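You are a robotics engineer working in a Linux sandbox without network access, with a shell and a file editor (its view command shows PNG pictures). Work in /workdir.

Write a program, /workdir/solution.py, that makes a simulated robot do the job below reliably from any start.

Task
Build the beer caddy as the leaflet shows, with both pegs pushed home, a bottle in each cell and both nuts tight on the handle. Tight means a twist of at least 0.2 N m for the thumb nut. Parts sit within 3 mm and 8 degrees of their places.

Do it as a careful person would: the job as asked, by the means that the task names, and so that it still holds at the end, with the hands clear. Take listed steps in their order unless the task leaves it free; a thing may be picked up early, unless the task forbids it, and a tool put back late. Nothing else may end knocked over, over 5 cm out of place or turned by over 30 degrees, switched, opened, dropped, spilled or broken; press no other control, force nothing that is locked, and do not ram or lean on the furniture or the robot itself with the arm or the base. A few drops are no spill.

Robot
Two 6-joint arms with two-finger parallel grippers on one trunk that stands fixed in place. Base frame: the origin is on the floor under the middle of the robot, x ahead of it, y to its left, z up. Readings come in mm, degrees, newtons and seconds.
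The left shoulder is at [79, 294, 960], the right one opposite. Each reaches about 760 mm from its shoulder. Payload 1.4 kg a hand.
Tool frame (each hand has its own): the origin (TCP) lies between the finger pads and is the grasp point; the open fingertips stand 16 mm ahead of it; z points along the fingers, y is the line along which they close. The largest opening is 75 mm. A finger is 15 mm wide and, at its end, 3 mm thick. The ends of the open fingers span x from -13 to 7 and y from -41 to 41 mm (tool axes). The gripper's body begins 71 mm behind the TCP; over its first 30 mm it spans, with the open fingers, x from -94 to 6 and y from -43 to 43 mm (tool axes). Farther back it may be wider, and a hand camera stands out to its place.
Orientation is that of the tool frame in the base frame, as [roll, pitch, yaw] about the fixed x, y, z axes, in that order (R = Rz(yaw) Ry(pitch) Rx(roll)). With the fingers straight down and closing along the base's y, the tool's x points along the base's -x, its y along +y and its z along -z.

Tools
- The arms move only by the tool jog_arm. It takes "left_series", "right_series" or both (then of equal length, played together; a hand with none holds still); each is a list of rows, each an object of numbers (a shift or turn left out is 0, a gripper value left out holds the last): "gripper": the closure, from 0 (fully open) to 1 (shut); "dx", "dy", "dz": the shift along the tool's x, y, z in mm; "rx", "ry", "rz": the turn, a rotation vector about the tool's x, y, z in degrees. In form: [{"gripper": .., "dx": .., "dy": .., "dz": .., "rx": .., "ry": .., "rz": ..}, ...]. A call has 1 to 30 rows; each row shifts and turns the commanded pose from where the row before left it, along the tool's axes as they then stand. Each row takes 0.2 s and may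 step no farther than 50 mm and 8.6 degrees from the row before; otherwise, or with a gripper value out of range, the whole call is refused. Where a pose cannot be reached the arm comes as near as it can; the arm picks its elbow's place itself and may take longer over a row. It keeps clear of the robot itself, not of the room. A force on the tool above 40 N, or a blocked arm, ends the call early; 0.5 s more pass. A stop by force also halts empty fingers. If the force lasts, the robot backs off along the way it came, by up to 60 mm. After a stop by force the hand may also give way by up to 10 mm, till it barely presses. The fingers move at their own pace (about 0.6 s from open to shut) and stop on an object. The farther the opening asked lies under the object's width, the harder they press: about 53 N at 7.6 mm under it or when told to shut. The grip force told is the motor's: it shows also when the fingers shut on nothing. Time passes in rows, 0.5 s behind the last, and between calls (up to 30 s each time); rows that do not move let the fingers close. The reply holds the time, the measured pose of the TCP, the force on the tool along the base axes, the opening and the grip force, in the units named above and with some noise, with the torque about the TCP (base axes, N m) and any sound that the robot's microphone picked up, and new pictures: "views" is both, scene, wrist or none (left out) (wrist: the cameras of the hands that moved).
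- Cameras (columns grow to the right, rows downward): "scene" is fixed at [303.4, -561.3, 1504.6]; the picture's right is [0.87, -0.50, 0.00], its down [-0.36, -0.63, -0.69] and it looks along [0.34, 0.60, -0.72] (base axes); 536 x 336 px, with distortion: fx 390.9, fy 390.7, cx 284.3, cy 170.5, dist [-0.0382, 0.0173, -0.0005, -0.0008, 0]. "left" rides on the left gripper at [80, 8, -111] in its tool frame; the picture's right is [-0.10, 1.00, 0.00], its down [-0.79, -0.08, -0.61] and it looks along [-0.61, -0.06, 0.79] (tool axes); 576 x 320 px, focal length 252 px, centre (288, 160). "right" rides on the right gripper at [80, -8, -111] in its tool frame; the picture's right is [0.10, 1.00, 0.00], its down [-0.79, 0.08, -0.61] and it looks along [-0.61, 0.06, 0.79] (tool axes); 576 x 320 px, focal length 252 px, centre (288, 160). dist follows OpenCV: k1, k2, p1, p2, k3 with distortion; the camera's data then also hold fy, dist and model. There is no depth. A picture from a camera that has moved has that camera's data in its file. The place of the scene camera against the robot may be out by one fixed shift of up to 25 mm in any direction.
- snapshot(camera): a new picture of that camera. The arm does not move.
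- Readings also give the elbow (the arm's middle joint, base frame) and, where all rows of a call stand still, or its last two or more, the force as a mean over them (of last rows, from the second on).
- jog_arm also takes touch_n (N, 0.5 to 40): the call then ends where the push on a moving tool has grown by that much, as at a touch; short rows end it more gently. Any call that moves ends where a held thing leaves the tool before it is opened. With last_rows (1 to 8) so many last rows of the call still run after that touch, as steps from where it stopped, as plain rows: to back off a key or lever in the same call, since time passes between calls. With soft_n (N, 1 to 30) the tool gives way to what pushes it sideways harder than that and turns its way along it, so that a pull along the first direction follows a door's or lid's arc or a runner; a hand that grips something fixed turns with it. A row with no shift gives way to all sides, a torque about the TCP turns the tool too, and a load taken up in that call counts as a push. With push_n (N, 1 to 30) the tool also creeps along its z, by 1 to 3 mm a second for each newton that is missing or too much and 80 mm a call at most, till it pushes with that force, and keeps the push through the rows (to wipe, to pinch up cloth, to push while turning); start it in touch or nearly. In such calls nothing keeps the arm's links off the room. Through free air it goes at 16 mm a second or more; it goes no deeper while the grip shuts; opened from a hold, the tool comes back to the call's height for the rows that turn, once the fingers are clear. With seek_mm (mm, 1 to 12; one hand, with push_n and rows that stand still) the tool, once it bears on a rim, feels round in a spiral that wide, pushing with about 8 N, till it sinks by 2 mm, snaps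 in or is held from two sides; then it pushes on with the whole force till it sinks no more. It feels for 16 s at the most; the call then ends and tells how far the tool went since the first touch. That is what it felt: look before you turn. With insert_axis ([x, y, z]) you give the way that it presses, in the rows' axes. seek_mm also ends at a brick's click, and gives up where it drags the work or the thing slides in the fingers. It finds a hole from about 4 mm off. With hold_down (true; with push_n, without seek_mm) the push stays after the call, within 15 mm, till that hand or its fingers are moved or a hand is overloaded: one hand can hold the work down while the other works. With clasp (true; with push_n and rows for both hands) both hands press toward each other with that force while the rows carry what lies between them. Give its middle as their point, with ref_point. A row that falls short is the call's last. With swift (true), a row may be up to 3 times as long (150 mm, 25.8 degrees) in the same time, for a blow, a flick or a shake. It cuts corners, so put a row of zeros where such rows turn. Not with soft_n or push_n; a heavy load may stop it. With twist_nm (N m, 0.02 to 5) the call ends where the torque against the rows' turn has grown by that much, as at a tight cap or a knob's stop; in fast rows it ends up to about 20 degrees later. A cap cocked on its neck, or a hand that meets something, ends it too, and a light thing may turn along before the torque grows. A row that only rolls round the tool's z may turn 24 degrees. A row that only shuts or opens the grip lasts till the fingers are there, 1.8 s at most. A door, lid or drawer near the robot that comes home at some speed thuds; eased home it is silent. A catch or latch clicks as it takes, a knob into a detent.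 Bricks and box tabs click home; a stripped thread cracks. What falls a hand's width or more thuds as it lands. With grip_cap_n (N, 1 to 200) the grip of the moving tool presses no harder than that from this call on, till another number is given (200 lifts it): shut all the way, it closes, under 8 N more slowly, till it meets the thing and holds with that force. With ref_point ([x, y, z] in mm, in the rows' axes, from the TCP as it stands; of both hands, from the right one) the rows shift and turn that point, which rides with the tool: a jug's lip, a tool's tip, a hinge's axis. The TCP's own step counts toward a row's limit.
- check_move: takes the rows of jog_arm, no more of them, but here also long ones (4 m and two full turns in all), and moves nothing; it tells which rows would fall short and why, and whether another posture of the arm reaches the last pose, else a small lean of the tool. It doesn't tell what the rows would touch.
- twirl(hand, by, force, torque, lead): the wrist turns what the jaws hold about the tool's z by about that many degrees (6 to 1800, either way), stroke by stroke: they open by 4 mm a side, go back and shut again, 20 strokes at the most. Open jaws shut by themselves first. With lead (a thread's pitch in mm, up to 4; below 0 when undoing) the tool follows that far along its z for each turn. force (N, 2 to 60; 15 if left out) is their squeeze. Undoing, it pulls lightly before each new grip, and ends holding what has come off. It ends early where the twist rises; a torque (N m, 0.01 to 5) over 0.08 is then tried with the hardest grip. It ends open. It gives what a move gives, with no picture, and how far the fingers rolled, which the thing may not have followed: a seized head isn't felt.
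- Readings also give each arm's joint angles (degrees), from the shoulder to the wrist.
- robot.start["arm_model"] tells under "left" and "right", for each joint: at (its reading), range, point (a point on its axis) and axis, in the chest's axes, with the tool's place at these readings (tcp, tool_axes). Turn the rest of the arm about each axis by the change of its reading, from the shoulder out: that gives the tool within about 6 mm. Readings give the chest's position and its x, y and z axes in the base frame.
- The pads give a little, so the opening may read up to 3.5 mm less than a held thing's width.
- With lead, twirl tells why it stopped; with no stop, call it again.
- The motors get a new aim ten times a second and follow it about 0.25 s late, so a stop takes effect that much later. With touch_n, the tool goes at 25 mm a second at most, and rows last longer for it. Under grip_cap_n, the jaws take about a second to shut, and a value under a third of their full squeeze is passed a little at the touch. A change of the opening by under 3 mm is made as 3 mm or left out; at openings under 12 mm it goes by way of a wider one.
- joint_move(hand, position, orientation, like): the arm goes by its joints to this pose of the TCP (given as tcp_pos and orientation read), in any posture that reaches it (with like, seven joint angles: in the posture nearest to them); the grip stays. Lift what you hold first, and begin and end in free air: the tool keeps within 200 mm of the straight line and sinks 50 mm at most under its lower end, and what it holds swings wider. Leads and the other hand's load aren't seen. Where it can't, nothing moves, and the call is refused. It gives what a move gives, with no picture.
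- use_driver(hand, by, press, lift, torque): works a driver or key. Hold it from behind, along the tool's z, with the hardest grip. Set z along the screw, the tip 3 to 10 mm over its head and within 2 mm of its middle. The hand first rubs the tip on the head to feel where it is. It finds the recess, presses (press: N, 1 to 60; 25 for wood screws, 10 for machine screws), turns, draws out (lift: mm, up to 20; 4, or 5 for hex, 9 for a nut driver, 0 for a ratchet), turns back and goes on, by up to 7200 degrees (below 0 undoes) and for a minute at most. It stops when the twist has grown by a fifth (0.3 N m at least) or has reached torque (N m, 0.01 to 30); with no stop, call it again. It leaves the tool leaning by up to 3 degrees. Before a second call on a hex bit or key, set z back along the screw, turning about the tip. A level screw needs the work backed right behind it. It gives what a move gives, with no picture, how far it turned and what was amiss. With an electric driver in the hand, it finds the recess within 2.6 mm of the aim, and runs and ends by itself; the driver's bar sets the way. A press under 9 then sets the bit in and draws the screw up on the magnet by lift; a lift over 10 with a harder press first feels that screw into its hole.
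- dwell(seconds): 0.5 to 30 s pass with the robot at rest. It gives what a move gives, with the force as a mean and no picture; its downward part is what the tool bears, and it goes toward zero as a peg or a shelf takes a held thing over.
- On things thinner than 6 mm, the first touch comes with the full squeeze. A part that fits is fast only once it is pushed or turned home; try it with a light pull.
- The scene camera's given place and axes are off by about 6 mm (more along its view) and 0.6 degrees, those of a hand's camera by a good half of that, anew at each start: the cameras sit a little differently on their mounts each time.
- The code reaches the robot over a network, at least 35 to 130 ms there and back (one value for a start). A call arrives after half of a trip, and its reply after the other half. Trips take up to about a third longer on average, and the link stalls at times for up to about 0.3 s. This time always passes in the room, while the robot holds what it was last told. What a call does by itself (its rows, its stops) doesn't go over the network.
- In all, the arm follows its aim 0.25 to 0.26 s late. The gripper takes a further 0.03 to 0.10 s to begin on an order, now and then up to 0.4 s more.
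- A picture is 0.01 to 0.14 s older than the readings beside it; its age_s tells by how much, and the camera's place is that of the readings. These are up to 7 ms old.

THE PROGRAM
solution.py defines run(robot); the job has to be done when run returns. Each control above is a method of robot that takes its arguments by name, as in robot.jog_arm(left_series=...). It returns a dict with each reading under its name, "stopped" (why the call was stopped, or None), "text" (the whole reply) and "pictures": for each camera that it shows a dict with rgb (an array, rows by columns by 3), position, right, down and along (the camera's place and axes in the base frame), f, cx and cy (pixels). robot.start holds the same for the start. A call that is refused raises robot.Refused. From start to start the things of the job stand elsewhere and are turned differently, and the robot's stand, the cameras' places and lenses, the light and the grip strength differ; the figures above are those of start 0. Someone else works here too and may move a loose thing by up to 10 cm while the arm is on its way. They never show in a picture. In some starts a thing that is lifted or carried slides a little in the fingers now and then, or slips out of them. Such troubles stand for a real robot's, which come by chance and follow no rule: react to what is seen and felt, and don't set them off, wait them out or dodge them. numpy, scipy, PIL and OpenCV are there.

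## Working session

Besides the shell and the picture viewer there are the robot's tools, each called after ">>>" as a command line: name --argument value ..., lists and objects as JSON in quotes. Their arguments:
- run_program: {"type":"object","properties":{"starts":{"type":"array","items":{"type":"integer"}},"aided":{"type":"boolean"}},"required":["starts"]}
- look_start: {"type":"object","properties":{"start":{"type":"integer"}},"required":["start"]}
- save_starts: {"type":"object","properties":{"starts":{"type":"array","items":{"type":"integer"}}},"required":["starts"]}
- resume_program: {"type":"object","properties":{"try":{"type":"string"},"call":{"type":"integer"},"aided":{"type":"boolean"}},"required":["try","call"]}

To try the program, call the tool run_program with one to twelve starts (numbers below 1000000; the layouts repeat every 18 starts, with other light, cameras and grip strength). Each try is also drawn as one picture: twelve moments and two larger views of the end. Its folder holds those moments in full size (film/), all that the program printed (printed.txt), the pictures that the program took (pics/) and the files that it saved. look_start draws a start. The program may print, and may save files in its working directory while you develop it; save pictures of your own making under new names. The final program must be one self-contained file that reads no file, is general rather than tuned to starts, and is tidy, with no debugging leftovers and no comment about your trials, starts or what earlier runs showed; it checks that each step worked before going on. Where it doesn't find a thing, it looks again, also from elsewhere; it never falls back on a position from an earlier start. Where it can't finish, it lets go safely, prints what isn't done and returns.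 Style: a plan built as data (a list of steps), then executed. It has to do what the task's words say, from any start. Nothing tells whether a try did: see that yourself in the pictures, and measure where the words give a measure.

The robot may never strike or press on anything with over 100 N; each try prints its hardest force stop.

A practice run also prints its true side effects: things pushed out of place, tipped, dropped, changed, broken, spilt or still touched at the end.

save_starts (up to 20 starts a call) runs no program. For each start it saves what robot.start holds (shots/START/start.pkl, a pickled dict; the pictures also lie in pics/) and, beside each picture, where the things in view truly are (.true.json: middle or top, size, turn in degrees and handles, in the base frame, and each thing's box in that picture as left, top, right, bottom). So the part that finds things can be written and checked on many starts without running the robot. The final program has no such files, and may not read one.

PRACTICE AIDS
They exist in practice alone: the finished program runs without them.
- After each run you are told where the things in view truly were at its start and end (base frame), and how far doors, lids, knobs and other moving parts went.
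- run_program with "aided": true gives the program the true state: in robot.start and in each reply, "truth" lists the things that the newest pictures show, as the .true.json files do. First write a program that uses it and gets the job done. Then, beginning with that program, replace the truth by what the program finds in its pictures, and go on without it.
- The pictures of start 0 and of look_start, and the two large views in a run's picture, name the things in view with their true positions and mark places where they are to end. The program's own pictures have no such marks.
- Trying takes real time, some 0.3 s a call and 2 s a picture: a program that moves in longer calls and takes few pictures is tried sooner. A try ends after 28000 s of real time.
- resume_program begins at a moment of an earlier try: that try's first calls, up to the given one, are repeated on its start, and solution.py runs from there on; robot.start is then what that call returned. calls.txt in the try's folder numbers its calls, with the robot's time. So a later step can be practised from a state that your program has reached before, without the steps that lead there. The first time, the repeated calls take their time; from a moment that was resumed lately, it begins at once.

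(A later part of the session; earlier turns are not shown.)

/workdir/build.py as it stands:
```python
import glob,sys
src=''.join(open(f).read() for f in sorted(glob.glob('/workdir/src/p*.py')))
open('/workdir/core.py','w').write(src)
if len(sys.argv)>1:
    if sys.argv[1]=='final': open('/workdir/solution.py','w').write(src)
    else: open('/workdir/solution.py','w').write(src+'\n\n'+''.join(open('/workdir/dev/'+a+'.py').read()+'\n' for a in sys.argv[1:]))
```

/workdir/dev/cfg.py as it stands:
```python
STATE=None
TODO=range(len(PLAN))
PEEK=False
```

```bash
cd /workdir && cat src/p8_handling.py src/p7_motion.py
```

```text
# ---------------------------------------------------------------- how each part is held and where it goes

def pinch(x, y, tip_z, yaw, pitch):
    """The tool's pose that has the pads' ends at (x, y) and the lowest fingertip at tip_z."""
    turn = pointing(yaw, pitch)
    place = np.array([x, y, 0.0]) - 9 * turn[:, 2]
    place[2] = tip_z - (FINGER_TIP @ turn.T)[:, 2].min()
    return frame(place, turn)


def peg_pinch(yaw, pitch):
    """One finger on the end of the peg's head, the other on its shoulder, just over the shaft."""
    return backed(frame((-19, 0, 0), pointing(yaw, pitch)), 20.5)


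# width: between the fingers; play: how much wider they open; rise: the lift that frees the part;
# turns: the turns about z that leave it the same; grips: (cost, the tool's pose in the part's frame);
# spares: more grips, which serve only to move it about on the bench.
Handling = namedtuple("Handling", "width play rise turns grips spares", defaults=[[]])
ROUND = tuple(range(0, 360, 15))
HANDLING = {
    "floor": Handling(19.6, 8, 0, (0, 180), [
        (pitch / 100, pinch(82.2, 0, 10, yaw, pitch)) for yaw in (90, 270) for pitch in (10, 25, 38, 48)]),
    "end board": Handling(12, 18, 45, (0,), [
        (pitch / 100, pinch(0, 0, 172, yaw, pitch)) for yaw in (90, 270) for pitch in (25, 35, 45, 55, 70, 85)]),
    "peg": Handling(22, 14, 35, (0,), [
        (0, pinch(-24, 0, -6, yaw, pitch)) for yaw, pitch in ((0, 39), (0, 42), (180, -30), (180, -33), (180, -36))], [
        *((abs(pitch - 32) / 60, peg_pinch(yaw, pitch)) for yaw in (90, 270) for pitch in (10, 20, 30, 40)),
        *((pitch / 100 + (x > 0), pinch(x, 0, -6, yaw, pitch))
          for x in (-19, 14) for yaw in (0, 180) for pitch in (10, 28, 43))]),
    "slat": Handling(8, 16, 40, (0, 180), [
        (abs(pitch - 15) / 60, pinch(-x, 0, 57, 0, pitch)) for pitch, x in ((0, 44), (10, 28), (20, 12), (27, 0))]),
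    "notched divider": Handling(6, 16, 40, (0, 180), [
        (pitch / 60, pinch(x, 0, 57, 0, pitch)) for pitch in (0, 10, 20, 30) for x in (-20, 20)]),
    "forked divider": Handling(6, 16, 40, (0, 180), [
        (pitch / 60, pinch(-x, 0, 51, 0, pitch)) for pitch, x in ((0, 44), (10, 28), (20, 12))]),
    "bottle": Handling(30, 20, 35, ROUND, [
        (abs(pitch - 45) / 100, pinch(0, 0, 150, 0, pitch)) for pitch in (30, 45, 60, 72)], [
        (1.0, pinch(0, 0, 150, 0, 86))]),
    "handle": Handling(26, 18, 35, (0, 180), [
        (pitch / 100, pinch(0, 0, 3, 0, pitch)) for pitch in (5, 15, 25, 35, 43)], [
        (0.6 + pitch / 100, pinch(x, 0, 3, 0, pitch)) for x in (-50, 50) for pitch in (10, 28, 43)]),
    "nut": Handling(25, 18, 35, ROUND, [
        (pitch / 60, pinch(-1, 0, 3.5, 0, pitch)) for pitch in (5, 15, 25, 35, 43)]),
}

# A place on the caddy: the part's pose in the floor's frame, the way in which it goes in, how far
# from its place it first meets the caddy, how far from its place it is let go, the hands for it,
# and the seat of the part that has to stand true for it.
Seat = namedtuple("Seat", "kind pose way entry release hands through", defaults=[HANDS, None])
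BOARD_SEATS = [Seat("end board", flat(66 * end, 0, 4, 90 + 90 * end), -UP, 20, 0) for end in (-1, 1)]
PEG_SEAT = Seat("peg", flat(-84, 0, 14), np.array([1, 0, 0]), 38, 0, ["right"], BOARD_SEATS[0])
FAR_PEG_SEAT = Seat("peg", flat(84, 0, 14, 180), np.array([-1, 0, 0]), 38, 0, [])
SLAT_SEATS = [Seat("slat", flat(0, 64.6 * side, 24), -UP, 84, 0) for side in (-1, 1)]
NOTCHED_SEAT = Seat("notched divider", flat(0, 0, 16, 90), -UP, 80, 0)
FORKED_SEAT = Seat("forked divider", flat(0, 0, 24), -UP, 64, 48, through=NOTCHED_SEAT)
BOTTLE_SEATS = [Seat("bottle", flat(31.5 * end, 31.8 * side, 24), -UP, 72, 0) for side in (-1, 1) for end in (-1, 1)]
HANDLE_SEAT = Seat("handle", flat(0, 0, 209), -UP, 32, 0)
NUT_SEATS = [Seat("nut", flat(66 * end, 0, 225), -UP, 16, 8) for end in (-1, 1)]
BULK = [*BOARD_SEATS, PEG_SEAT, FAR_PEG_SEAT, *SLAT_SEATS, *BOTTLE_SEATS, HANDLE_SEAT]

# One way to do half of a move: the tool's poses, and the part's pose with the turn that was chosen.
Half = namedtuple("Half", "cost blockers pose tools")
Move = namedtuple("Move", "cost hand thing grip take give")


def holds(kind, opening):
    """Whether fingers that have shut to this opening have such a part between them."""
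    width = HANDLING[kind].width
    narrowest = 8 if kind == "peg" else width  # a peg may be held by its shaft
    return min(0.72 * narrowest, narrowest - 4) < opening < width + 2


def short_of(seat, mm):
    """The part's pose, in the floor's frame, while it has still so far to go."""
    return shifted(seat.pose, -mm * seat.way)


def best_half(room, poses, tools_for, margin=None):
    """The cheapest of some like poses of a part; tools_for gives the tool's poses for one of them."""
    def spare(pose):
        return min(joint_room(room.world.joints_to(room.hand, tool)) for tool in tools_for(pose))

    def twist(pose):
        joints = room.world.joints_to(room.hand, tools_for(pose)[0])
        return (abs(joints[5]) + abs(joints[4] - 90)) / 300

    best = Half(np.inf, [], None, None)
    for pose in sorted((pose for pose in poses if spare(pose) >= (margin or room.world.margin) - 1.5), key=twist):
        if twist(pose) + 0.45 < best.cost:
            cost, blockers = room.judge(tools_for(pose), margin)
            best = min(best, Half(cost + twist(pose), blockers, pose, tools_for(pose)), key=lambda half: half.cost)
    return best


def alike(kind, pose):
    return [pose @ flat(0, 0, 0, turn) for turn in HANDLING[kind].turns]


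def on_bench(room, kind, pose, grip):
    """The best way to take a part from this pose with this grip, or to set it down there."""
    rise = HANDLING[kind].rise
    return best_half(room, alike(kind, pose), lambda at: [backed(at @ grip), at @ grip, raised(at @ grip, rise)])


def on_caddy(room, floor, seat, grip, margin=None):
    """The best way to lead a part to its seat with this grip."""
    def tools_for(pose):
        tools = [floor @ shifted(pose, -mm * seat.way) @ grip
                 for mm in (seat.entry + 20, (seat.entry + seat.release) / 2, seat.release)]
        return tools + [backed(tools[-1], 25)]

    return best_half(room, alike(seat.kind, seat.pose), tools_for, margin)


def gripper_room(world, hand, kind, **room):
    handling = HANDLING[kind]
    return Room(world, hand, handling.width + handling.play, loaded=False, others=(), **room)


def stock(world, kind):
    """The parts of a kind that are not yet on the caddy."""
    return [thing for thing in world.all(kind) if thing.seat is None]


def moves_to(world, seat, floor_pose, things, **room):
    """The ways to take one of these things to a seat, cheapest first; for None, only the way in counts."""
    moves = []
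    for hand in seat.hands:
        space = gripper_room(world, hand, seat.kind, **room)
        for cost, grip in HANDLING[seat.kind].grips:
            give = on_caddy(space, floor_pose, seat, grip)
            for thing in things if give.cost < np.inf else ():
                space.overlook(thing)
                take = Half(0, [], None, []) if thing is None else on_bench(space, seat.kind, world.pose(thing), grip)
                space.overlook(None)
                blockers = [blocker for blocker in give.blockers if blocker is not thing]
                total = cost + take.cost + give.cost - 3 * (len(give.blockers) - len(blockers))
                moves.append(Move(total, hand, thing, grip, take, give._replace(blockers=blockers)))
    return sorted((move for move in moves if move.cost < np.inf), key=lambda move: move.cost)


def rehearse(world, floor, site, seats):
    """Seat by seat, the moves that there would be if the caddy stood at a site with nothing loose about."""
    caddy = members(world, floor)
    built = [(thing.shape, site @ inv(world.pose(floor)) @ world.pose(thing)) for thing in caddy if thing.kind != "peg"]
    gone = caddy + [thing for thing in world.things if is_loose(thing)]
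    for seat in seats:
        racked = [thing for thing in stock(world, seat.kind) if thing not in gone]
        moves = moves_to(world, seat, site, racked or [None], ignore=gone, extra=built)
        yield moves
        gone = gone + [move.thing for move in moves[:1]]
        if seat.kind != "peg":
            built = built + [(SHAPES[seat.kind], site @ seat.pose)]


def arm_space(world, hand, kind, tools):
    """The bodies of an arm that handles a kind of part at these poses of the tool."""
    opening = HANDLING[kind].width + HANDLING[kind].play
    return [body for tool in tools for body in world.arm_bodies(hand, world.joints_to(hand, tool), opening)]


def sites_for(world, floor, seats):
    """Places for the caddy, best first, from which most of the next seats can be served."""
    caddy, now, found = members(world, floor), world.pose(floor), []
    others = [thing for thing in world.things if thing not in caddy]
    solids, loose = Solids([(thing.shape, world.pose(thing)) for thing in others]), list(map(is_loose, others))
    nearest, rack = max(world.bench[0, 3] + WORKTOP[0, 0] + 85, 350), world.bench[1, 3]

    def judge(site, bonus=0.0):
        close = solids.gaps(apply(site, skin(floor.shape, 11.0))) < 14
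        if not (close & ~np.array(loose)).any():
            costs = [moves[0].cost for moves in itertools.takewhile(len, rehearse(world, floor, site, seats))]
            cost = sum(costs) + 4 * (len(seats) - len(costs)) + 3 * (len(costs) < len(seats)) + 0.3 * close.sum()
            if costs:
                found.append((cost + norm(site[:3, 3] - now[:3, 3]) / 300 - bonus, site))

    def site_at(x, y, yaw):
        return flat(max(x, nearest), min(y, rack - 212), BENCH_Z, yaw)

    judge(now, 0.3 * len(seats))
    for turn in range(150):
        if turn < 24 or len(found) < 4:
            judge(site_at(*[nearest + 15, rack - 240, 122] + (1 + turn / 40) * world.random.uniform(-1, 1, 3) * [40, 50, 20]))
    for _ in range(24 * bool(found)):
        best = sorted(found, key=lambda entry: entry[0])[world.random.integers(min(2, len(found)))][1]
        judge(site_at(*[*best[:2, 3], yaw_of(best)] + world.random.normal(size=3) * [12, 12, 5]))
    return [site for _, site in sorted(found, key=lambda entry: entry[0])]


def slides_between(world, floor, start, site):
    """The ways to slide the caddy from one site to another, held by a board or by the wall beyond an empty mortise."""
    built = {thing: inv(world.pose(floor)) @ world.pose(thing) for thing in members(world, floor)}
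    boards, moves = [thing for thing in built if thing.kind == "end board"], []
    others = [thing for thing in world.things if thing not in built]
    solids = Solids([(thing.shape, world.pose(thing)) for thing in others])
    points = np.vstack(skins([(thing.shape, pose) for thing, pose in built.items()]))
    shift, turn = site[:3, 3] - start[:3, 3], wrap(yaw_of(site) - yaw_of(start))
    turns = [turn + more for more in ((0,) if boards else (-180, 0, 180)) if abs(turn + more) < 130]
    for turn, lead in itertools.product(turns, (1.0, 2.0, 0.5)):
        path = [frame(start[:3, 3] + share ** (1 / lead) * shift, rot("z", share * turn) @ start[:3, :3])
                for share in np.linspace(0, 1, 9)]
        gaps = np.array([solids.gaps(apply(pose, points)) for pose in path])
        swept = [thing for thing, gap in zip(others, gaps.T) if gap[1:].min() < min(12, gap[0] - 1)]
        if not all(map(is_loose, swept)):
            continue
        for hand, thing in itertools.product(HANDS, boards or [floor]):
            room = gripper_room(world, hand, thing.kind, ignore=list(built))
            rest = [(part.shape, start @ pose) for part, pose in built.items() if part is not thing]
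            alone = gripper_room(world, hand, thing.kind, ignore=world.things, extra=rest)
            for (cost, grip), held in itertools.product(HANDLING[thing.kind].grips, alike(thing.kind, built[thing])):
                tools = [pose @ held @ grip for pose in path]
                tools = [backed(tools[0])] + tools + [backed(tools[-1])]
                reach, blockers = room.judge(tools)
                rolls = [world.joints_to(hand, tool)[5] for tool in tools]
                if reach < np.inf and alone.judge(tools[:2])[0] < np.inf and np.abs(np.diff(rolls)).max() < 60:
                    blockers = blockers + [blocker for blocker in swept if blocker not in blockers]
                    cost += reach + 3 * len(swept) + abs(turn) / 200 + 0.1 * (lead != 1)
                    take = Half(0, blockers, start @ held, tools)
                    moves.append(Move(cost, hand, thing, grip, take, Half(0, [], path, tools)))
    return sorted(moves, key=lambda move: move.cost)


def route_to(world, floor, sites):
    """The stops by which the caddy can be slid to one of some sites: that site, and one before it if need be."""
    now, random, routes = world.pose(floor), world.random, []
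    for site in sites[:16]:
        if np.allclose(site, now):
            return []
        if slides_between(world, floor, now, site):
            return [site]
    for turn in range(200 * bool(sites)):
        site = sites[random.integers(min(len(sites), 1 + turn // 20))]
        angle = wrap(yaw_of(site) - yaw_of(now))
        angle -= 360 * np.sign(angle) * (abs(angle) > 110 and turn % 2)
        place = (now[:2, 3] + site[:2, 3]) / 2 + random.normal(size=2) * min(20 + turn / 2, 60) - (0, 20)
        stop = flat(max(place[0], site[0, 3]), place[1], BENCH_Z, yaw_of(now) + random.uniform(0.35, 0.65) * angle)
        first = slides_between(world, floor, now, stop)
        second = first and slides_between(world, floor, stop, site)
        if second:
            routes.append((first[0].cost + second[0].cost, [stop, site]))
        if len(routes) >= 6:
            break
    return min(routes, key=lambda route: route[0])[1] if routes else None


def takes_of(room, thing, pose):
    """The first halves of all moves by which a hand can take a thing from a pose on the bench."""
    handling = HANDLING[thing.kind]
    return [Move(cost + take.cost, room.hand, thing, grip, take, None) for cost, grip in handling.grips + handling.spares
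            for take in [on_bench(room, thing.kind, pose, grip)] if take.cost < np.inf]


def room_beside(world, hand, thing, site):
    """The room for taking a thing once the finished caddy stands at a site."""
    caddy = [(SHAPES[seat.kind], site @ seat.pose) for seat in BULK] + [(SHAPES["floor"], site)]
    return gripper_room(world, hand, thing.kind, ignore=[thing, *members(world, world.all("floor")[0])], extra=caddy)


def within_grasp(world, thing, site=None):
    """Whether a hand can take a thing, as things stand or with the finished caddy at a site."""
    return any(takes_of(gripper_room(world, hand, thing.kind, ignore=[thing]) if site is None
                        else room_beside(world, hand, thing, site), thing, world.pose(thing)) for hand in HANDS)


def parking_for(world, thing, taboo, uses, needed, site):
    """A move that sets a thing down clear of the taboo bodies, where one of its later moves can take it.

    uses are those moves; needed tells that the thing is moved for their sake alone, if only to where their
    hand can fetch it; the caddy will stand at site. Of a thing in a hand, only the second half counts."""
    kind, pose, random = thing.kind, world.pose(thing), world.random
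    rooms = {hand: gripper_room(world, hand, kind, ignore=[thing]) for hand in HANDS}
    afterwards = {hand: room_beside(world, hand, thing, site) for hand in HANDS} if not needed else rooms
    takes = [Move(0, hand, thing, inv(thing.pose), None, None) for hand in HANDS if world.held(hand) is thing]
    takes = takes or [move for hand in HANDS for move in takes_of(rooms[hand], thing, pose)]
    takes.sort(key=lambda move: move.cost)
    strangers = [hand for hand in HANDS if any(use.hand == hand for use in uses) and all(move.hand != hand for move in takes)]
    things, taboo = Solids(rooms["left"].bodies[:-1]), Solids(list(taboo) + [(TRUNK, frame())])
    points, (low, high) = skin(thing.shape, 11.0), WORKTOP + [(25, 0), (0, 0)]
    best, tried = Move(np.inf, *[None] * 5), 0
    for turn in range(4000 * bool(takes)):
        spot = world.bench @ flat(*random.uniform(low, high), -points[:, 2].min(), random.uniform(0, 360))
        placed = apply(spot, points)
        if (apply(inv(world.bench), placed)[:, 0].min() < low[0] or things.gaps(placed).min() < 32 - turn / 250
                or taboo.gaps(placed).min() < 18):
            continue
        gives = [move._replace(cost=move.cost + give.cost + norm(spot[:3, 3] - pose[:3, 3]) / 1000, give=give)
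                 for move in takes[:8] if move.cost + 0.9 < best.cost
                 for give in [on_bench(rooms[move.hand], kind, spot, move.grip)] if not give.blockers]
        move = min(gives, key=lambda move: move.cost, default=best)
        if move.cost + 0.45 < best.cost:
            later = [use.cost - uses[0].cost + on_bench(afterwards[use.hand], kind, spot, use.grip).cost for use in uses[:6]]
            later += [3.5 + relay.cost for hand in strangers for relay in takes_of(afterwards[hand], thing, spot)]
            best = min(best, move._replace(cost=move.cost + min(later + [np.inf if needed else 5.0])),
                       key=lambda move: move.cost)
        tried += 1
        if tried > 80 and best.cost < np.inf or tried > 600:
            break
    return best if best.cost < np.inf else None


def stroke_round(world, nut):
    """The hand, the grip and the tool's turns, in clockwise order, of the best stroke that turns a nut."""
    place, found = world.pose(nut)[:3, 3], []
    for hand in HANDS:
        room = gripper_room(world, hand, "nut", ignore=[nut] + world.all("handle"))
        for cost, grip in HANDLING["nut"].grips:
            turns, costs = [], []
            for turn in range(180, -181, -10):
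                tool = flat(*place, turn) @ grip
                costs = costs[-13:] + [room.judge([raised(tool, -7), backed(tool, 25)], 6.0)[0]]
                turns = turns[-13:] + [turn] if costs[-1] < np.inf else []
                if len(turns) > 4:
                    found.append((cost + np.mean(costs[-len(turns):]) + 40 / len(turns), hand, grip, turns))
    return min(found, key=lambda entry: entry[0])[1:] if found else None


# ---------------------------------------------------------------- moving the arms

STIFFNESS = np.array([1.4, 1.4, 1.4, 0.175, 0.175, 0.175])  # N m for each degree that a joint trails its aim
FRICTION = np.array([0.27, 0.15, 0.1, 0.52, 0.44, 0.41])  # degrees by which it trails when it bears nothing
BEARING = np.array([0.0, 0.077, 0.06, 0.2, 0.05, 0.02])  # further degrees for each N m that it bears
SAG = np.array([0, -0.2, 0, 0, 0, 0])  # degrees by which a joint's aim is off at rest, until that is learnt
WEIGHTS = {"bottle": 3.9, "end board": 1.4, "nut": 0.5, "slat": 0.4, "handle": 0.4,
           "notched divider": 0.3, "forked divider": 0.3, "peg": 0.05}  # N


def torques(places, axes, point, force):
    return np.cross(axes, point - places) @ force / 1000


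def own_weight(tool, places, axes):
    """The torques with which the joints hold up the arm itself."""
    links = [((places[1] + places[2]) / 2, 12.8, 2), ((places[2] + places[3]) / 2, 9.8, 3),
             (places[4], 5.9, 4), (apply(tool, [-30, 0, -110]), 8.8, 6)]
    return sum(torques(places, axes, point, weight * UP) * (np.arange(6) < joints) for point, weight, joints in links)


def eased(count):
    shares = np.arange(1, count + 1) / count
    return shares ** 2 * (3 - 2 * shares)


def stretch(start, end, mm, degrees=3.0):
    """Poses from one to another, no farther apart than so many mm and degrees."""
    shift, turn = difference(start, end)
    count = int(max(norm(shift) / mm, norm(turn) / degrees)) + 1
    return [between(start, end, share) for share in np.arange(1, count + 1) / count]


def row(before, after):
    step = inv(before) @ after
    return dict(zip(("dx", "dy", "dz", "rx", "ry", "rz"), map(float, (*step[:3, 3], *to_rotvec(step[:3, :3])))))


class Arms:
    """Turns wanted poses into rows for the robot, and keeps the world up with the readings."""

    def __init__(self, robot):
        self.robot, self.world, self.reply = robot, World(), robot.start
        self.world.read(robot.start)
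        self.aim = dict(self.world.joints)
        self.sag = dict.fromkeys(HANDS, SAG)

    def tool(self, hand):
        return self.world.pose(self.world.tool[hand])

    def force(self, hand):
        return np.array(self.reply[hand + "_ft_force"])

    def commands(self, hand, aims):
        """The commanded poses from now on through these aims; a step too long for one row is split."""
        poses = [tool_at(hand, self.aim[hand])]
        for joints in aims:
            poses += stretch(poses[-1], tool_at(hand, joints), 49.5, 8.5)
        return poses

    def send(self, aims, opening=None, **options):
        """Plays each hand's list of aims, and keeps track of where the commands have got to."""
        series = {hand: self.commands(hand, joints) for hand, joints in aims.items()}
        count = max(map(len, series.values()))
        extra = {} if opening is None else {"gripper": float(np.clip(1 - opening / 75, 0, 1))}
        for first in range(0, count - 1, 30):
            part = {hand: (poses + poses[-1:] * count)[first:min(first + 31, count)] for hand, poses in series.items()}
            self.reply = self.robot.jog_arm(
                **{hand + "_series": [row(*step) | extra for step in zip(poses, poses[1:])] for hand, poses in part.items()},
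                **options)
            self.world.read(self.reply)
            self.aim |= {hand: joints_for(hand, poses[-1]) for hand, poses in part.items()}
            short = re.search(r"\(row \d+: ([^;]*); short by", self.reply["text"])
            if (reason := self.reply["stopped"]) or short:
                self.restate_aims(part)
                raise Stopped(reason.split(";")[0]) if reason else NoWay(short[1])
            if any("leant" in key for key in self.reply):
                raise Stopped("an arm leant on something")

    def restate_aims(self, stopped):
        """Commands the aims outright, since a stop has replaced them by poses that are not known closely."""
        for hand in stopped:
            self.sag[hand] = SAG
            self.aim[hand] = self.steer(hand, [self.world.joints[hand]])[0][-1]
        for hand in HANDS:
            pose = tool_at(hand, self.aim[hand])
            orientation = Rotation.from_matrix(pose[:3, :3]).as_euler("xyz", degrees=True)
            with contextlib.suppress(self.robot.Refused):
                self.reply = self.robot.joint_move(hand=hand, position=pose[:3, 3].tolist(), orientation=orientation.tolist(),
                                                   like=list(self.reply[hand + "_joint angles"]))
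        self.world.read(self.reply)

    def steer(self, hand, way, pushes=None):
        """Aims that make the joints pass through the angles of a way in spite of load and friction.

        pushes: for each of them, a point in the tool's frame and the force (N) to be exerted there.
        Also gives the way in which each joint went last."""
        aims, now, ways, held = [], self.world.joints[hand], np.zeros(6), self.world.held(hand)
        for number, joints in enumerate(way):
            moving = np.abs(joints - now) > 0.05
            ways, now = np.where(moving, np.sign(joints - now), ways), np.where(moving, joints, now)
            tool, places, axes = chain(hand, joints)
            loads = [] if pushes is None else [pushes[number]]
            if held and self.world.opening[hand] > 2:
                loads.append((apply(held.pose, held.shape.corners.mean(0) * [1, 1, 0.8]), WEIGHTS[held.kind] * UP))
            load = sum(torques(places, axes, apply(tool, point), force) for point, force in loads)
            friction = FRICTION + BEARING * np.abs(own_weight(tool, places, axes) + load)
            aims.append(joints + self.sag[hand] + load / STIFFNESS + ways * friction)
        # An arm that rests far from its aim counts as blocked, so friction is left to bear part of a heavy load.
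        eases = [joints + self.sag[hand] + load / STIFFNESS - share * np.sign(load) * friction for share in (0.3, 0.55, 0.8)]
        near = [aim for aim in aims[-1:] + eases if norm(difference(tool, tool_at(hand, aim))[0]) < 42] + eases[-1:]
        aims += near[:near[0] is not aims[-1]]
        return aims, ways

    def follow(self, hand, way, opening=None, free=True):
        """Leads the joints along a way; in free air, this also tells how they sag."""
        aims, ways = self.steer(hand, list(way) + [way[-1]])
        self.send({hand: aims}, opening)
        if free and way[-1][2] > 42:
            self.sag[hand] = self.sag[hand] + 0.3 * np.abs(ways) * np.clip(way[-1] - self.world.joints[hand], -0.6, 0.6)

    def line(self, hand, *tools, mm=10.0, opening=None, free=True):
        """Moves the tool in straight lines through these poses, by so many mm a row."""
        corners = (self.tool(hand),) + tools
        poses = [pose for start, end in zip(corners, tools) for pose in stretch(start, end, mm, 0.3 * mm)]
        self.follow(hand, [self.world.joints_to(hand, pose) for pose in poses], opening, free)

    def settle(self, hand, tool, within=1.2, tries=3):
        """Nudges the tool until it is so near to a pose."""
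        for _ in range(tries):
            shift, turn = difference(self.tool(hand), tool)
            if norm(shift) < within and norm(turn) < 0.6 * within:
                return
            self.line(hand, tool, mm=3)

    def drag(self, hand, poses, in_hand):
        """Slides what the hand grips through some poses; friction makes it lag, so the hand goes on by that much."""
        aim = poses[-1]
        self.line(hand, *(pose @ inv(in_hand) for pose in poses), mm=9, free=False)
        for _ in range(2):
            lag = difference(self.tool(hand) @ in_hand, poses[-1])[0] * [1, 1, 0]
            aim = shifted(aim, np.clip(lag, -10, 10))
            if norm(lag) > 4 and joint_room(self.world.joints_to(hand, aim @ inv(in_hand))) > 0:
                self.line(hand, aim @ inv(in_hand), mm=4, free=False)

    def travel(self, hand, joints, opening=None):
        """Goes to these joint angles by a free way."""
        widest = max(self.world.opening[hand], opening or 0)
        corners = Room(self.world, hand, widest).way(self.world.joints[hand], joints)
        speed, way = 0.6 if self.world.held(hand) else 0.9, []
        for start, end in zip(corners, corners[1:]):
            poses = [tool_at(hand, angles) for angles in np.linspace(start, end, 9)]
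            steps = [difference(a, b) for a, b in zip(poses, poses[1:])]
            rows = 8 * max(max(norm(shift) / 49, norm(turn) / 8.4) for shift, turn in steps) / speed
            way += list(start + np.outer(eased(int(1.4 * rows) + 2), end - start))
        self.follow(hand, way, opening)

    def withdraw(self, hand):
        """Draws the hand straight out from among the things."""
        way = Room(self.world, hand).way_out(self.world.joints[hand])
        if way:
            self.follow(hand, way, free=False)

    def grip(self, hand, opening, **options):
        """Opens or shuts the fingers where the hand stands; gives the opening that they have reached."""
        self.send({hand: [self.aim[hand]] * 2}, opening, **options)
        return self.world.opening[hand]

    def picture(self, hand):
        return View(self.robot.snapshot(camera=hand)["pictures"][hand])
```

```bash
cd /workdir && diff src_036/pa_fitting.py src/pa_fitting.py; diff src_036/pb_finishing.py src/pb_finishing.py; diff src_036/p8_handling.py src/p8_handling.py; diff src_036/pc_plan.py src/pc_plan.py
```

```text
7,8c7,8
< # gates are where it may catch on a rim.
< Course = namedtuple("Course", "lead profile gates")
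---
> # gates are where it may catch on a rim; force (N) is the last push that it gets.
> Course = namedtuple("Course", "lead profile gates force", defaults=[0.5])
11c11
<     "peg": Course((0, 0, 0), [(22, 0, 0, 0), (58, 0, 0, 0)], (38,)),
---
>     "peg": Course((0, 0, 0), [(0, 0, 0, 0), (58, 0, 0, 0)], (38, 18), 2.0),
21c21
< LEEWAY = {"peg": 30, "nut": 15, "bottle": 3}  # mm by which these may be off their places once they are let go
---
> LEEWAY = {"peg": 2.2, "nut": 15, "bottle": 2.8}  # mm by which these may be off their places once they are let go
140c140
<             stride, effort = (min(2 * stride, 20), 0) if went else (4.0, effort + 1)
---
>             stride, effort = min(2 * stride, 20) if went and togo < goal + 2.5 else 4.0, 0 if went else effort + 1
142c142
<             self.press(hand, thing, way, [(way.end - 0.5, still, 0, 0.5 * seat.way)] * 3)
---
>             self.press(hand, thing, way, [(way.end - 0.5, still, 0, way.course.force * seat.way)] * 3)
145,153d144
<     def centre(self, hand, thing, way, eye):
<         """Sets a held thing in the middle of the play that it has at its seat."""
<         for _ in range(3):
<             if norm((self.on_floor(thing) - way.home)[:2, 3]) < 1.0:
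<                 return
<             self.arms.settle(hand, self.tool_to(thing, way.pose(1.0)), 0.7, 2)
<             self.look(eye, [thing])
<             log('   centre',self.on_floor(thing)[:3,3]-way.home[:3,3])
< 
174,175d164
<                 if seat.kind == "bottle":
<                     self.centre(hand, thing, way, eye)
181,182c170,171
<         """Lets go of a thing at its seat."""
<         self.world.put(thing, self.floor, way.pose(way.end) if thing.kind in ("peg", "nut") else way.home, spread(0.3))
---
>         """Opens the fingers on a thing that is at its seat."""
>         self.world.put(thing, self.floor, way.pose(way.end) if thing.kind == "nut" else way.home, spread(0.3))
184c173,192
<         self.let_go(hand, thing.kind)
---
>         self.release(hand, thing.kind)
> 
>     def centre(self, hand, bottle, way):
>         """Lifts a bottle that stands between the open fingers over to the middle of its cell, if it is off it.
> 
>         Only while a bottle stands free does its cap tell where its foot is."""
>         world, arms = self.world, self.arms
>         for _ in range(3):
>             world.loosen(bottle, 1.5 * ON_BENCH)
>             for eye in HANDS:
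>                 self.look(eye, [bottle])
>             log('   centre',bottle.pose[:3,3]-way.home[:3,3])
>             if norm((bottle.pose - way.home)[:2, 3]) < 1.9:
>                 return
>             world.attach(bottle, world.tool[hand])
>             bottle.seat = None
>             arms.grip(hand, 0)
>             arms.settle(hand, self.tool_to(bottle, way.pose(3)), 0.5, 4)
>             self.lead_to(hand, bottle, way, -1, free=False)
>             self.leave(hand, bottle, way)
191c199
<         play = PLAY.get(thing.kind, spread(0.3, z=0.3, tilt=0.7, yaw=0.3))
---
>         play, found = PLAY.get(thing.kind, spread(0.3, z=0.3, tilt=0.7, yaw=0.3)), []
198,199c206,207
<             agreement, outline = np.array(scores).T
<             seen = outline.sum() > 8 and np.average(agreement, weights=outline) > 0.48
---
>             agreements, outline = np.array(scores).T
>             agreement = np.average(agreements, weights=outline)
201,203c209,214
<             if seen and norm(apply(thing.pose, middle) - apply(seat.pose, middle)) < within:
<                 return True
<         if seen:
---
>             if outline.sum() > 8 and agreement > 0.48:
>                 if norm(apply(thing.pose, middle) - apply(seat.pose, middle)) < within:
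>                     return True
>                 found.append((agreement, thing.pose))
>         if found:
>             thing.pose = max(found, key=lambda entry: entry[0])[1]
205c216
<         if outline.sum() > 15 and np.average(agreement, weights=outline) < 0.25:
---
>         if outline.sum() > 15 and agreement < 0.25:
249c260,264
<         self.leave(hand, thing, self.fit(hand, thing, seat))
---
>         way = self.fit(hand, thing, seat)
>         self.leave(hand, thing, way)
>         if thing.kind == "bottle":
>             self.centre(hand, thing, way)
>         self.arms.withdraw(hand)
3c3
< # ---------------------------------------------------------------- pressing parts home and tightening the nuts
---
> # ---------------------------------------------------------------- the pegs, the nuts, and coping with mishaps
9,107c9
<     """Adds the steps that need force."""
< 
<     def line_up(self, seats):
<         """Brings a hand before the head of each seat's peg; gives their moves."""
<         world, arms, pegs = self.world, self.arms, [self.occupant(seat._replace(kind="peg")) for seat in seats]
<         handling = HANDLING[seats[0].kind]
<         for _ in range(8):
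<             moves = [move for seat in seats for move in moves_to(world, seat, world.pose(self.floor), [None], ignore=pegs)[:1]]
<             blocked = [move for move in moves if move.give.blockers]
<             if len(moves) < len(seats):
<                 self.move_caddy(seats)
<             elif blocked:
<                 self.park(blocked[0].give.blockers[0], arm_space(self.world, blocked[0].hand, seats[0].kind, blocked[0].give.tools))
<             else:
<                 break
<         else:
<             raise NoWay("the hands have no room to push")
< 
<         def tool(seat, move, togo):
<             return world.pose(self.floor) @ short_of(seat, togo) @ move.grip
< 
<         opening = handling.width + handling.play
<         for seat, move in zip(seats, moves):
<             if move is moves[0]:
<                 self.reach(move.hand, [tool(seat, move, togo) for togo in (seat.entry + 22, 0)], opening)
<             else:
<                 arms.travel(move.hand, world.joints_to(move.hand, tool(seat, move, seat.entry + 22)), opening)
<             for _ in range(2):
<                 self.look(move.hand)
<                 arms.settle(move.hand, tool(seat, move, seat.entry + 18), 1.5, 2)
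<         return [move._replace(thing=peg) for move, peg in zip(moves, pegs)]
< 
<     def bear_on(self, seats, moves, last):
<         """Pushes pegs in gently until nothing gives, then with a last series of forces (N)."""
<         world, arms, floor = self.world, self.arms, self.world.pose(self.floor)
<         hands, homes = [move.hand for move in moves], [floor @ seat.pose @ move.grip for seat, move in zip(seats, moves)]
<         spots = [apply(inv(move.grip), (-30, 0, 0)) for move in moves]
<         ways, trims = np.array([floor[:3, :3] @ seat.way for seat in seats]), np.zeros((len(seats), 3))
< 
<         def errors():
<             return np.array([apply(home, spot) - apply(arms.tool(hand), spot) for hand, home, spot in zip(hands, homes, spots)])
< 
<         def togo():
<             return (errors() * ways).sum(1)
< 
<         def press(forces):
<             trims[:] = np.clip(trims + 0.4 * (errors() - togo()[:, None] * ways), -5, 5)
<             goals = [shifted(home, shift) for home, shift in zip(homes, trims - (togo()[:, None] - 3) * ways)]
<             arms.send({hand: arms.steer(hand, [world.joints_to(hand, goal)] * len(forces),
<                                         [(spot, force * way) for force in forces])[0]
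<                        for hand, goal, spot, way in zip(hands, goals, spots, ways)})
< 
<         for force in (1, 2, 3):
<             before = np.inf
<             while before - 1.5 > togo().mean() > -4 * len(seats):
<                 before = togo().mean()
<                 press([force] * 3)
<                 log('      push',force,togo(),*map(arms.force,hands))
<         press(last)
<         log('      push',togo(),*map(arms.force,hands))
<         for seat, move in zip(seats, moves):
<             world.put(move.thing, self.floor, short_of(seat, 0.5), spread(1))
<         arms.send({hand: list(np.linspace(arms.aim[hand], world.joints[hand], 4)) for hand in hands})
<         self.touched(2.0)
< 
<     def back_off(self, seats, moves, within):
<         """Takes the hands away from the pegs and makes sure that these are so near to home."""
<         for seat, move in zip(seats, moves):
<             way = self.world.pose(self.floor)[:3, :3] @ seat.way
<             self.arms.line(move.hand, shifted(self.arms.tool(move.hand), -16 * way), mm=4, free=False)
<             self.arms.withdraw(move.hand)
<         if not all(self.sits(move.thing, seat, within) for seat, move in zip(seats, moves)):
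<             raise Changed("a peg is not home")
< 
<     def peg(self, seats):
<         """Starts a peg in its hole, takes it anew by the sides of its head, which keeps it square, and pushes it in."""
<         world, arms = self.world, self.arms
<         self.add(seats)
<         move, = self.line_up([PINCH])
<         togo = (PINCH.pose - move.thing.pose)[:3, 3] @ PINCH.way
<         tool = world.pose(self.floor) @ short_of(PINCH, togo) @ move.grip
<         arms.line(move.hand, tool, mm=4)
<         arms.settle(move.hand, tool, 1.5, 2)
<         held = holds("pinch", arms.grip(move.hand, 0))
<         log('   pinch',togo,world.opening[move.hand],to_rotvec(move.grip[:3,:3]))
<         if held:
<             self.bear_on([PINCH], [move], [0.5])
<         arms.grip(move.hand, HANDLING["pinch"].width + HANDLING["pinch"].play)
<         self.back_off([PINCH], [move], 6)
< 
<     def press_home(self, seats):
<         """Presses both pegs home, hand against hand; one that has come out is put back first."""
<         for seat in PUSHES[::-1]:
<             if not self.occupant(seat._replace(kind="peg")):
<                 self.turn_round([PEG_SEAT, PINCH, *seats])
<                 self.peg([PEG_SEAT, PINCH, *seats])
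<         moves = self.line_up(PUSHES)
<         self.bear_on(PUSHES, moves, [4, 6, 8, 10, 10, 10, 10, 7, 4, 2, 2])
<         self.back_off(PUSHES, moves, 1.8)
---
>     """Adds the steps that are more than fitting one part."""
113c15,23
<         self.move_caddy(seats[:8], seats[8:])
---
>         self.move_caddy(seats[:5], seats[5:])
> 
>     def lock(self, seats):
>         """Fits the near peg and makes sure of the far one; if that has crept out, the caddy is turned round for it."""
>         self.add(seats)
>         far = self.occupant(FAR_PEG_SEAT)
>         if not (far and self.sits(far, FAR_PEG_SEAT)):
>             self.turn_round(seats)
>             raise Changed("the other peg is no longer home")
18,24d17
< def peg_push(dip, swing, roll):
<     """The foremost spot of the shut fingertips on the end of the peg's head."""
<     turn = rot("x", swing) @ pointing(0, 90 - dip) @ rot("z", roll)
<     ahead = SHUT_TIP @ turn[0]
<     return frame((-30, 0, 0) - turn @ SHUT_TIP[ahead > ahead.max() - 0.8].mean(0), turn)
< 
< 
30d22
< SHUT_TIP = np.vstack([FINGER_TIP[:4], FINGER_TIP[:4] * [1, -1, 1]])
37,44c29,32
<         (abs(pitch - 32) / 60, peg_pinch(yaw, pitch)) for yaw in (90, 270) for pitch in (10, 20, 30, 40)], [
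<         (0.3 + pitch / 100 + (x > 0), pinch(x, 0, -6, yaw, pitch))
<         for x in (-19, 14) for yaw in (0, 180) for pitch in (10, 28, 43)]),
<     "pinch": Handling(18, 14, 0, (0,), [
<         (0, pinch(-24, 0, -6, yaw, pitch)) for yaw, pitch in ((0, 39), (0, 42), (180, -30), (180, -33), (180, -36))]),
<     "push": Handling(0, 0, 0, (0,), [
<         (dip / 40 + abs(swing) / 150, peg_push(dip, swing, roll))
<         for dip in (40, 55, 68) for swing in (-40, -20, 0, 20, 40) for roll in range(-135, 136, 45)]),
---
>         (0, pinch(-24, 0, -6, yaw, pitch)) for yaw, pitch in ((0, 39), (0, 42), (180, -30), (180, -33), (180, -36))], [
>         *((abs(pitch - 32) / 60, peg_pinch(yaw, pitch)) for yaw in (90, 270) for pitch in (10, 20, 30, 40)),
>         *((pitch / 100 + (x > 0), pinch(x, 0, -6, yaw, pitch))
>           for x in (-19, 14) for yaw in (0, 180) for pitch in (10, 28, 43))]),
52c40,41
<         (abs(pitch - 45) / 100, pinch(0, 0, 150, 0, pitch)) for pitch in (30, 45, 60, 72)]),
---
>         (abs(pitch - 45) / 100, pinch(0, 0, 150, 0, pitch)) for pitch in (30, 45, 60, 72)], [
>         (1.0, pinch(0, 0, 150, 0, 86))]),
62c51
< # and the seat of the part that has to stand true for it. A "pinch" or "push" is work on a peg.
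---
> # and the seat of the part that has to stand true for it.
65,68c54,55
< PEG_SEAT = Seat("peg", flat(-84, 0, 14), np.array([1, 0, 0]), 38, 22, ["right"], BOARD_SEATS[0])
< PINCH = Seat("pinch", PEG_SEAT.pose, PEG_SEAT.way, 26, 0, ["right"])
< PUSHES = [Seat("push", flat(84 * end, 0, 14, 90 + 90 * end), np.array([-end, 0, 0]), 14, 0, [hand])
<           for end, hand in zip((1, -1), HANDS)]
---
> PEG_SEAT = Seat("peg", flat(-84, 0, 14), np.array([1, 0, 0]), 38, 0, ["right"], BOARD_SEATS[0])
> FAR_PEG_SEAT = Seat("peg", flat(84, 0, 14, 180), np.array([-1, 0, 0]), 38, 0, [])
75c62
< BULK = [*BOARD_SEATS, *PUSHES, *SLAT_SEATS, *BOTTLE_SEATS, HANDLE_SEAT]
---
> BULK = [*BOARD_SEATS, PEG_SEAT, FAR_PEG_SEAT, *SLAT_SEATS, *BOTTLE_SEATS, HANDLE_SEAT]
168c155
<         if seat.kind not in ("peg", "pinch", "push"):
---
>         if seat.kind != "peg":
271c258
<     caddy = [(SHAPES[seat.kind.replace("push", "peg")], site @ seat.pose) for seat in BULK] + [(SHAPES["floor"], site)]
---
>     caddy = [(SHAPES[seat.kind], site @ seat.pose) for seat in BULK] + [(SHAPES["floor"], site)]
8c8
<     Step("slide the floor within reach of both arms", lambda builder, seats: builder.move_caddy(seats[:4], seats[4:]), []),
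---
>     Step("slide the floor within reach of both arms", lambda builder, seats: builder.move_caddy(seats[:3], seats[3:]), []),
10c10
<     Step("push the first peg in", Builder.peg, [PEG_SEAT, PINCH]),
---
>     Step("push the first peg home", Builder.add, [PEG_SEAT]),
12,13c12
<     Step("push the second peg in", Builder.peg, [PEG_SEAT, PINCH]),
<     Step("press both pegs home", Builder.press_home, PUSHES),
---
>     Step("push the second peg home", Builder.lock, [PEG_SEAT]),
```

```bash
cd /workdir && cat lg.sh res.sh; ls dev; for s in 18 39 28 30 33 27 29 31 32 35 34 25; do echo "--- $s"; grep -E "^TROUBLE|STOP" runs/039_start$s/log.txt | cut -c1-160 | head -20; done
```

```text
#!/bin/bash
# lg.sh run [from-pattern]
sed -n "/${2:-.}/,/== state .* end/p" runs/$1/log.txt | grep -vE "^\s+(\^|~|File|self\.|return|raise|corners|\(b\.add|r=\(s\.arms)|^$|Traceback|During handling|stops so far" | sed -E 's/np\.float64//g; s/array//g; s/ \| missing$//; s/ +/ /g' | cut -c1-${W:-170}
#!/bin/bash
# res.sh state.pkl|- "[todo]" [peek] [driver]
S="\"/workdir/$1\""; [ "$1" = - ] && S=None
printf 'STATE=%s\nTODO=%s\nPEEK=%s\n' "$S" "$2" "${3:-False}" > dev/cfg.py; python build.py log cfg ${4:-e2}
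cfg.py
e1.py
e2.py
e3.py
e4.py
e5.py
e6.py
e7.py
fine.py
log.py
x1.py
x2.py
x3.py
--- 18
TROUBLE 3 Changed('the peg is not where it was') add>fetch>take>grasp>confirm
TROUBLE 5 Changed('the other peg is no longer home') lock
TROUBLE 5 Changed('the peg sits badly') lock>add
TROUBLE 15 Changed('the nut has been moved') add>fetch>take>grasp
TROUBLE 15 Changed('the nut has been moved') add>fetch>take>grasp
--- 39
--- 28
--- 30
TROUBLE 0 NoWay('there is no place to which the handle can be moved') <lambda>>move_caddy>slide_to>park
TROUBLE 5 Changed('the peg is not seen at its place') lock>sits
--- 33
TROUBLE 3 Changed('the peg sits badly') add
TROUBLE 5 Changed('the other peg is no longer home') lock
TROUBLE 5 Changed('the other peg is no longer home') lock
   STOP 749 stopped in row 5 (left hand): the held thing left the tool ('l', 0.0, 34.1, [317.0, -196.3, 941.9], [-0.1, -0.1, 0.8], [0.01, -0.01, -0.02])
TROUBLE 11 Stopped('stopped in row 5 (left hand): the held thing left the tool') add>fetch>take>line>follow>follow>send>send
--- 27
TROUBLE 4 Changed("the caddy's path is not free") turn_round>move_caddy>slide_to
TROUBLE 5 Changed('the peg does not go into its place') lock>add>fit
TROUBLE 5 Changed('the other peg is no longer home') lock
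TROUBLE 5 NoWay('no way was found to bring the peg to its place') lock>add>fetch
TROUBLE 5 NoWay('no way was found to bring the peg to its place') lock>add>fetch
TROUBLE 5 NoWay('no way was found to bring the peg to its place') lock>add>fetch
TROUBLE 5 NoWay('no way was found to bring the peg to its place') lock>add>fetch
TROUBLE 5 NoWay('no way was found to bring the peg to its place') lock>add>fetch
TROUBLE 5 NoWay('no way was found to bring the peg to its place') lock>add>fetch
--- 29
TROUBLE 2 Changed('a part has slipped out of the fingers') add>fetch>take>look>look
TROUBLE 2 IndexError('list index out of range') add>fetch
--- 31
TROUBLE 5 Changed('the peg sits badly') lock>add
TROUBLE 5 Changed('the peg sits badly') lock>add
TROUBLE 5 Changed('the other peg is no longer home') lock
TROUBLE 5 Changed('the other peg is no longer home') lock
TROUBLE 5 NoWay('joint 4 at its end (1 is at the shoulder)') lock>add>fit>settle>line>follow>follow>send>send
   STOP 748 stopped in row 11 (right hand): the force on the tool passed its limit at 45 N (the readings are from after the stop) ('r', 17.5, 56.8, [326.9, -190
TROUBLE 5 Stopped('stopped in row 11 (right hand): the force on the tool passed its limit at 45 N (the readings are from after the stop)') lock>add>add>sits>fac
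TROUBLE 5 Changed('the end board is not seen at its place') lock>add>add>sits
TROUBLE 5 IndexError('list index out of range') lock>add>add>fetch
--- 32
TROUBLE 3 Changed('the peg is not seen at its place') add>sits
TROUBLE 5 Changed('the peg sits badly') lock>add
TROUBLE 5 Changed('the peg sits badly') lock>add
TROUBLE 5 Changed('the other peg is no longer home') lock
TROUBLE 5 Changed('the other peg is no longer home') lock
TROUBLE 5 Changed('the peg is not seen at its place') lock>sits
TROUBLE 5 Changed('the peg is not seen at its place') lock>sits
TROUBLE 5 Changed('the other peg is no longer home') lock
TROUBLE 5 NoWay('no way was found to bring the peg to its place') lock>add>fetch
--- 35
TROUBLE 5 Changed('the peg sits badly') lock>add
TROUBLE 5 Changed('the peg sits badly') lock>add
TROUBLE 5 Changed('the peg sits badly') lock>add
TROUBLE 5 Changed('the peg sits badly') lock>add
TROUBLE 5 Changed('the peg sits badly') lock>add
TROUBLE 5 Changed('the peg sits badly') lock>add
TROUBLE 5 NoWay('joint 6 at its end (1 is at the shoulder)') lock>add>fetch>take>line>follow>follow>send>send
TROUBLE 5 Changed('the end board is not seen at its place') lock>add>add>sits
--- 34
TROUBLE 8 Changed('the notched divider sits badly') add
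TROUBLE 8 NoWay('no way was found to bring the notched divider to its place') add>fetch
--- 25
TROUBLE 5 Changed('the other peg is no longer home') lock
TROUBLE 5 NoWay('no way was found to bring the peg to its place') lock>add>fetch
```

```bash
cd /workdir && cat dev/log.py; cat u15.py; cat build.py
```

```text
import pickle,time,sys,os,traceback
np.set_printoptions(precision=2,suppress=True,linewidth=200)
LOGF=open('log.txt','w')
def log(*a): print(*a,file=LOGF,flush=True)
class Proxy:
    def __init__(s,r,n=0): s.r=r; s.n=n; s.start=r.start; s.Refused=r.Refused; s.t=r.start.get('time',0); s.last={}
    def __getattr__(s,k):
        f=getattr(s.r,k)
        def g(**kw):
            out=f(**kw); s.n+=1; s.t=out.get('time',s.t); s.last=out
            if out.get('stopped'): log('   STOP',s.n,out['stopped'].split(';')[0],*[(h[0],out[h+'_gripper_width'],out[h+'_finger_force'],out[h+'_tcp_pos'],out[h+'_ft_force'],out[h+'_ft_torque']) for h in HANDS if h in out['stopped']])
            for l in out['text'].split('\n'):
                if l.strip() and l.split(':')[0] not in out and k!='snapshot': log('   TEXT',s.n,l[:300])
            for key in out:
                if not re.match(r'(left|right)_|chest|time|text|taken|stopped|pictures|(left|right) joints allow',key): log('   NOTE',s.n,key,out[key])
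            return out
        return g
def _draw(w,hand,view,s=1.5):
    things,bodies=w.bodies(hand)
    E=Edges(view,w.pose(w.camera[hand]),bodies,list(range(len(things))))
    im=cv2.resize(view.rgb[:,:,::-1].copy(),None,fx=s,fy=s,interpolation=cv2.INTER_CUBIC)
    if len(E.pixel):
        E.measure(3); ch=np.arange(len(E.pixel)); wt=E.nearest(ch,ch*0.,0.9)[1]
        for p,x in zip(E.pixel,wt):
            cv2.circle(im,tuple(np.round(((p+0.5)*s-0.5)*8).astype(int)),7,(0,0,255) if x<0.3 else (0,255,0),-1,cv2.LINE_AA,3)
    return np.ascontiguousarray(im[::-1,::-1])
CALLS=[]
def _dump(o,f):
    import pickle
    class P(pickle.Pickler):
        def persistent_id(s,x):
            if isinstance(x,Shape): return ('S',[k for k,v in SHAPES.items() if v is x][0])
            if isinstance(x,Proxy): return ('R',)
            if isinstance(x,type) and globals().get(x.__name__) is x and x.__module__==Thing.__module__: return ('C',x.__name__)
    with open(f,'wb') as h: P(h).dump(o)
def _load(f,robot=None):
    class U(pickle.Unpickler):
        def persistent_load(s,p): return SHAPES[p[1]] if p[0]=='S' else robot if p[0]=='R' else globals()[p[1]]
    return U(open(f,'rb')).load()
def save(b,name=''):
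    r=b.arms.robot; b.arms.reply={k:v for k,v in b.arms.reply.items() if k!='pictures'}
    _dump((b,r.n),f's{r.n:04d}.pkl'); log(f'== state {r.n} t={r.t} {name}')
def _wrap(cls,name,show):
    f=getattr(cls,name)
    def g(s,*a,**k):
        r=(s.arms if hasattr(s,'arms') else s).robot; log(f'[{r.n} {r.t:.0f}s] {name}',show(*a,**k)); return f(s,*a,**k)
    setattr(cls,name,g)
_look=Bench.look
def look(s,hand,watched=(),view=None):
    view=view or s.arms.picture(hand); r=s.arms.robot; t=time.process_time()
    _dump((s.world,hand,view.rgb,view.f,list(watched)),f'w{r.n:04d}.pkl') if not os.path.exists(f'w{r.n:04d}.pkl') and not (len(watched) and watched[0].kind=='nut' and watched[0].seat) else 0
    sc=_look(s,hand,watched,view)
    log(f'   look {r.n} {hand} {time.process_time()-t:.1f}s',' '.join(f'{t.kind[:6]}:{a:.2f}/{o:.0f}' for t,(a,o) in sc.items() if o>4 and (a<0.6 or t in watched or t.parent in s.world.tool.values())),'| missing',*[m.members[-1][0] for m in missing(s.world)])
    cv2.imwrite(f'o{r.n:04d}.jpg',_draw(s.world,hand,view),[1,88]); return sc
Bench.look=look
_send=Arms.send
def send(s,aims,opening=None,**o):
    before=dict(s.world.joints); out=_send(s,aims,opening,**o)
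    CALLS.append(dict(n=s.robot.n,aims=aims,before=before,after=dict(s.world.joints),opening=opening,held={h:getattr(s.world.held(h),'kind',None) for h in HANDS},reply={k:v for k,v in s.reply.items() if k not in('pictures','text')}))
    return out
Arms.send=send
_follow=Arms.follow
def follow(s,hand,way,opening=None,free=True):
    _follow(s,hand,way,opening,free); CALLS[-1].update(way=list(way),free=free,hand=hand)
    d,t=difference(tool_at(hand,way[-1]),tool_at(hand,s.world.joints[hand]))
    if norm(d)>3.5 or norm(t)>1: log(f'      move {s.robot.n} {hand} rows {len(way)} err',d.round(1),t.round(1),'F',s.force(hand),'w',s.world.opening[hand])
Arms.follow=follow
_wrap(Bench,'grasp',lambda m:(m.hand,m.thing.kind,m.take.pose[:3,3].round(),round(m.cost,1)))
_wrap(Bench,'set_down',lambda m:(m.give.pose[:3,3].round(),round(yaw_of(m.give.pose))))
_wrap(Bench,'slide',lambda m:(m.give.pose[-1][:3,3].round(),round(yaw_of(m.give.pose[-1]))))
_wrap(Bench,'rest',lambda h:h)
def finish(b):
    pickle.dump(CALLS,open('calls.pkl','wb')); save(b,'end')
    for t in b.world.things:
        P=b.world.pose(t); log(t.kind,P[:3,3].round(1),round(yaw_of(P),1),round(tilt_of(P),1))
_wrap(Fitter,'fit',lambda h,t,s:(h,s.kind))
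_wrap(Fitter,'leave',lambda h,t,w:(h,t.kind))
def rel(s,thing,way):
    P=s.on_floor(thing); togo=way.togo(P); Q=way.pose(togo); d=apply(P,way.lead)-apply(Q,way.lead); t=difference(Q,P)[1]
    sd=np.sqrt(np.diag(s.world.doubt(thing,s.floor,apply(s.world.pose(thing),way.lead))))
    return f'togo {togo:.1f} off {d.round(1)} turn {t.round(1)} sd {sd.round(2)}'
_press=Fitter.press
def press(s,hand,thing,way,steps):
    out=_press(s,hand,thing,way,steps)
    log(f'      press {s.arms.robot.n} rows {len(steps)} goal {steps[-1][0]:.1f} f {norm(steps[-1][3]):.1f} ->',rel(s,thing,way).split(' sd')[0],'F',s.arms.force(hand))
    if os.environ.get('PEEK',PEEK): s.look(other(hand),[thing]); log('        seen',rel(s,thing,way))
    return out
PEEK=False
Fitter.press=press
_lead=Fitter.lead_in
def lead_in(s,hand,thing,way):
    log('   lead_in',way.signs,rel(s,thing,way)); return _lead(s,hand,thing,way)
Fitter.lead_in=lead_in
_watch=Fitter.watch
def watch(s,hand,thing,way,*a,**k):
    log('   before watch',rel(s,thing,way)); e=_watch(s,hand,thing,way,*a,**k); log('   after watch',rel(s,thing,way)); return e
Fitter.watch=watch
_carry=Builder.carry_out
def carry_out(s,step,seats):
    i=[k for k,x in enumerate(PLAN) if x is step][0]
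    def action(b,seats):
        try: step.action(b,seats)
        except Exception as e:
            log('TROUBLE',i,repr(e),'>'.join(f.name for f in traceback.extract_tb(e.__traceback__)[1:] if f.name!='g')); save(b,'trouble %d'%i); raise
    ok=_carry(s,step._replace(action=action,title='%d'%i),seats); save(s,'step %d %s'%(i,ok)); return ok
Builder.carry_out=carry_out
_recover=Builder.recover
def recover(s,kind=None):
    log('recover',kind)
    try: _recover(s,kind)
    except Exception as e: log('TROUBLE in recover',repr(e),'>'.join(f.name for f in traceback.extract_tb(e.__traceback__)[1:] if f.name!='g')); raise
Builder.recover=recover
from tr import *
import core,sys
for f in sorted(glob.glob(f'runs/{sys.argv[1]}/s*.pkl')):
    b,n=load(f); w=b.world
    print(n,[ (t.pose[:3,3].round(1), to_rotvec(t.pose[:3,:3]@rot('z',-180*(t.pose[0,3]>0))).round(1)) for t in w.all('peg') if t.seat])
import glob,sys
src=''.join(open(f).read() for f in sorted(glob.glob('/workdir/src/p*.py')))
open('/workdir/core.py','w').write(src)
if len(sys.argv)>1:
    if sys.argv[1]=='final': open('/workdir/solution.py','w').write(src)
    else: open('/workdir/solution.py','w').write(src+'\n\n'+''.join(open('/workdir/dev/'+a+'.py').read()+'\n' for a in sys.argv[1:]))
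```

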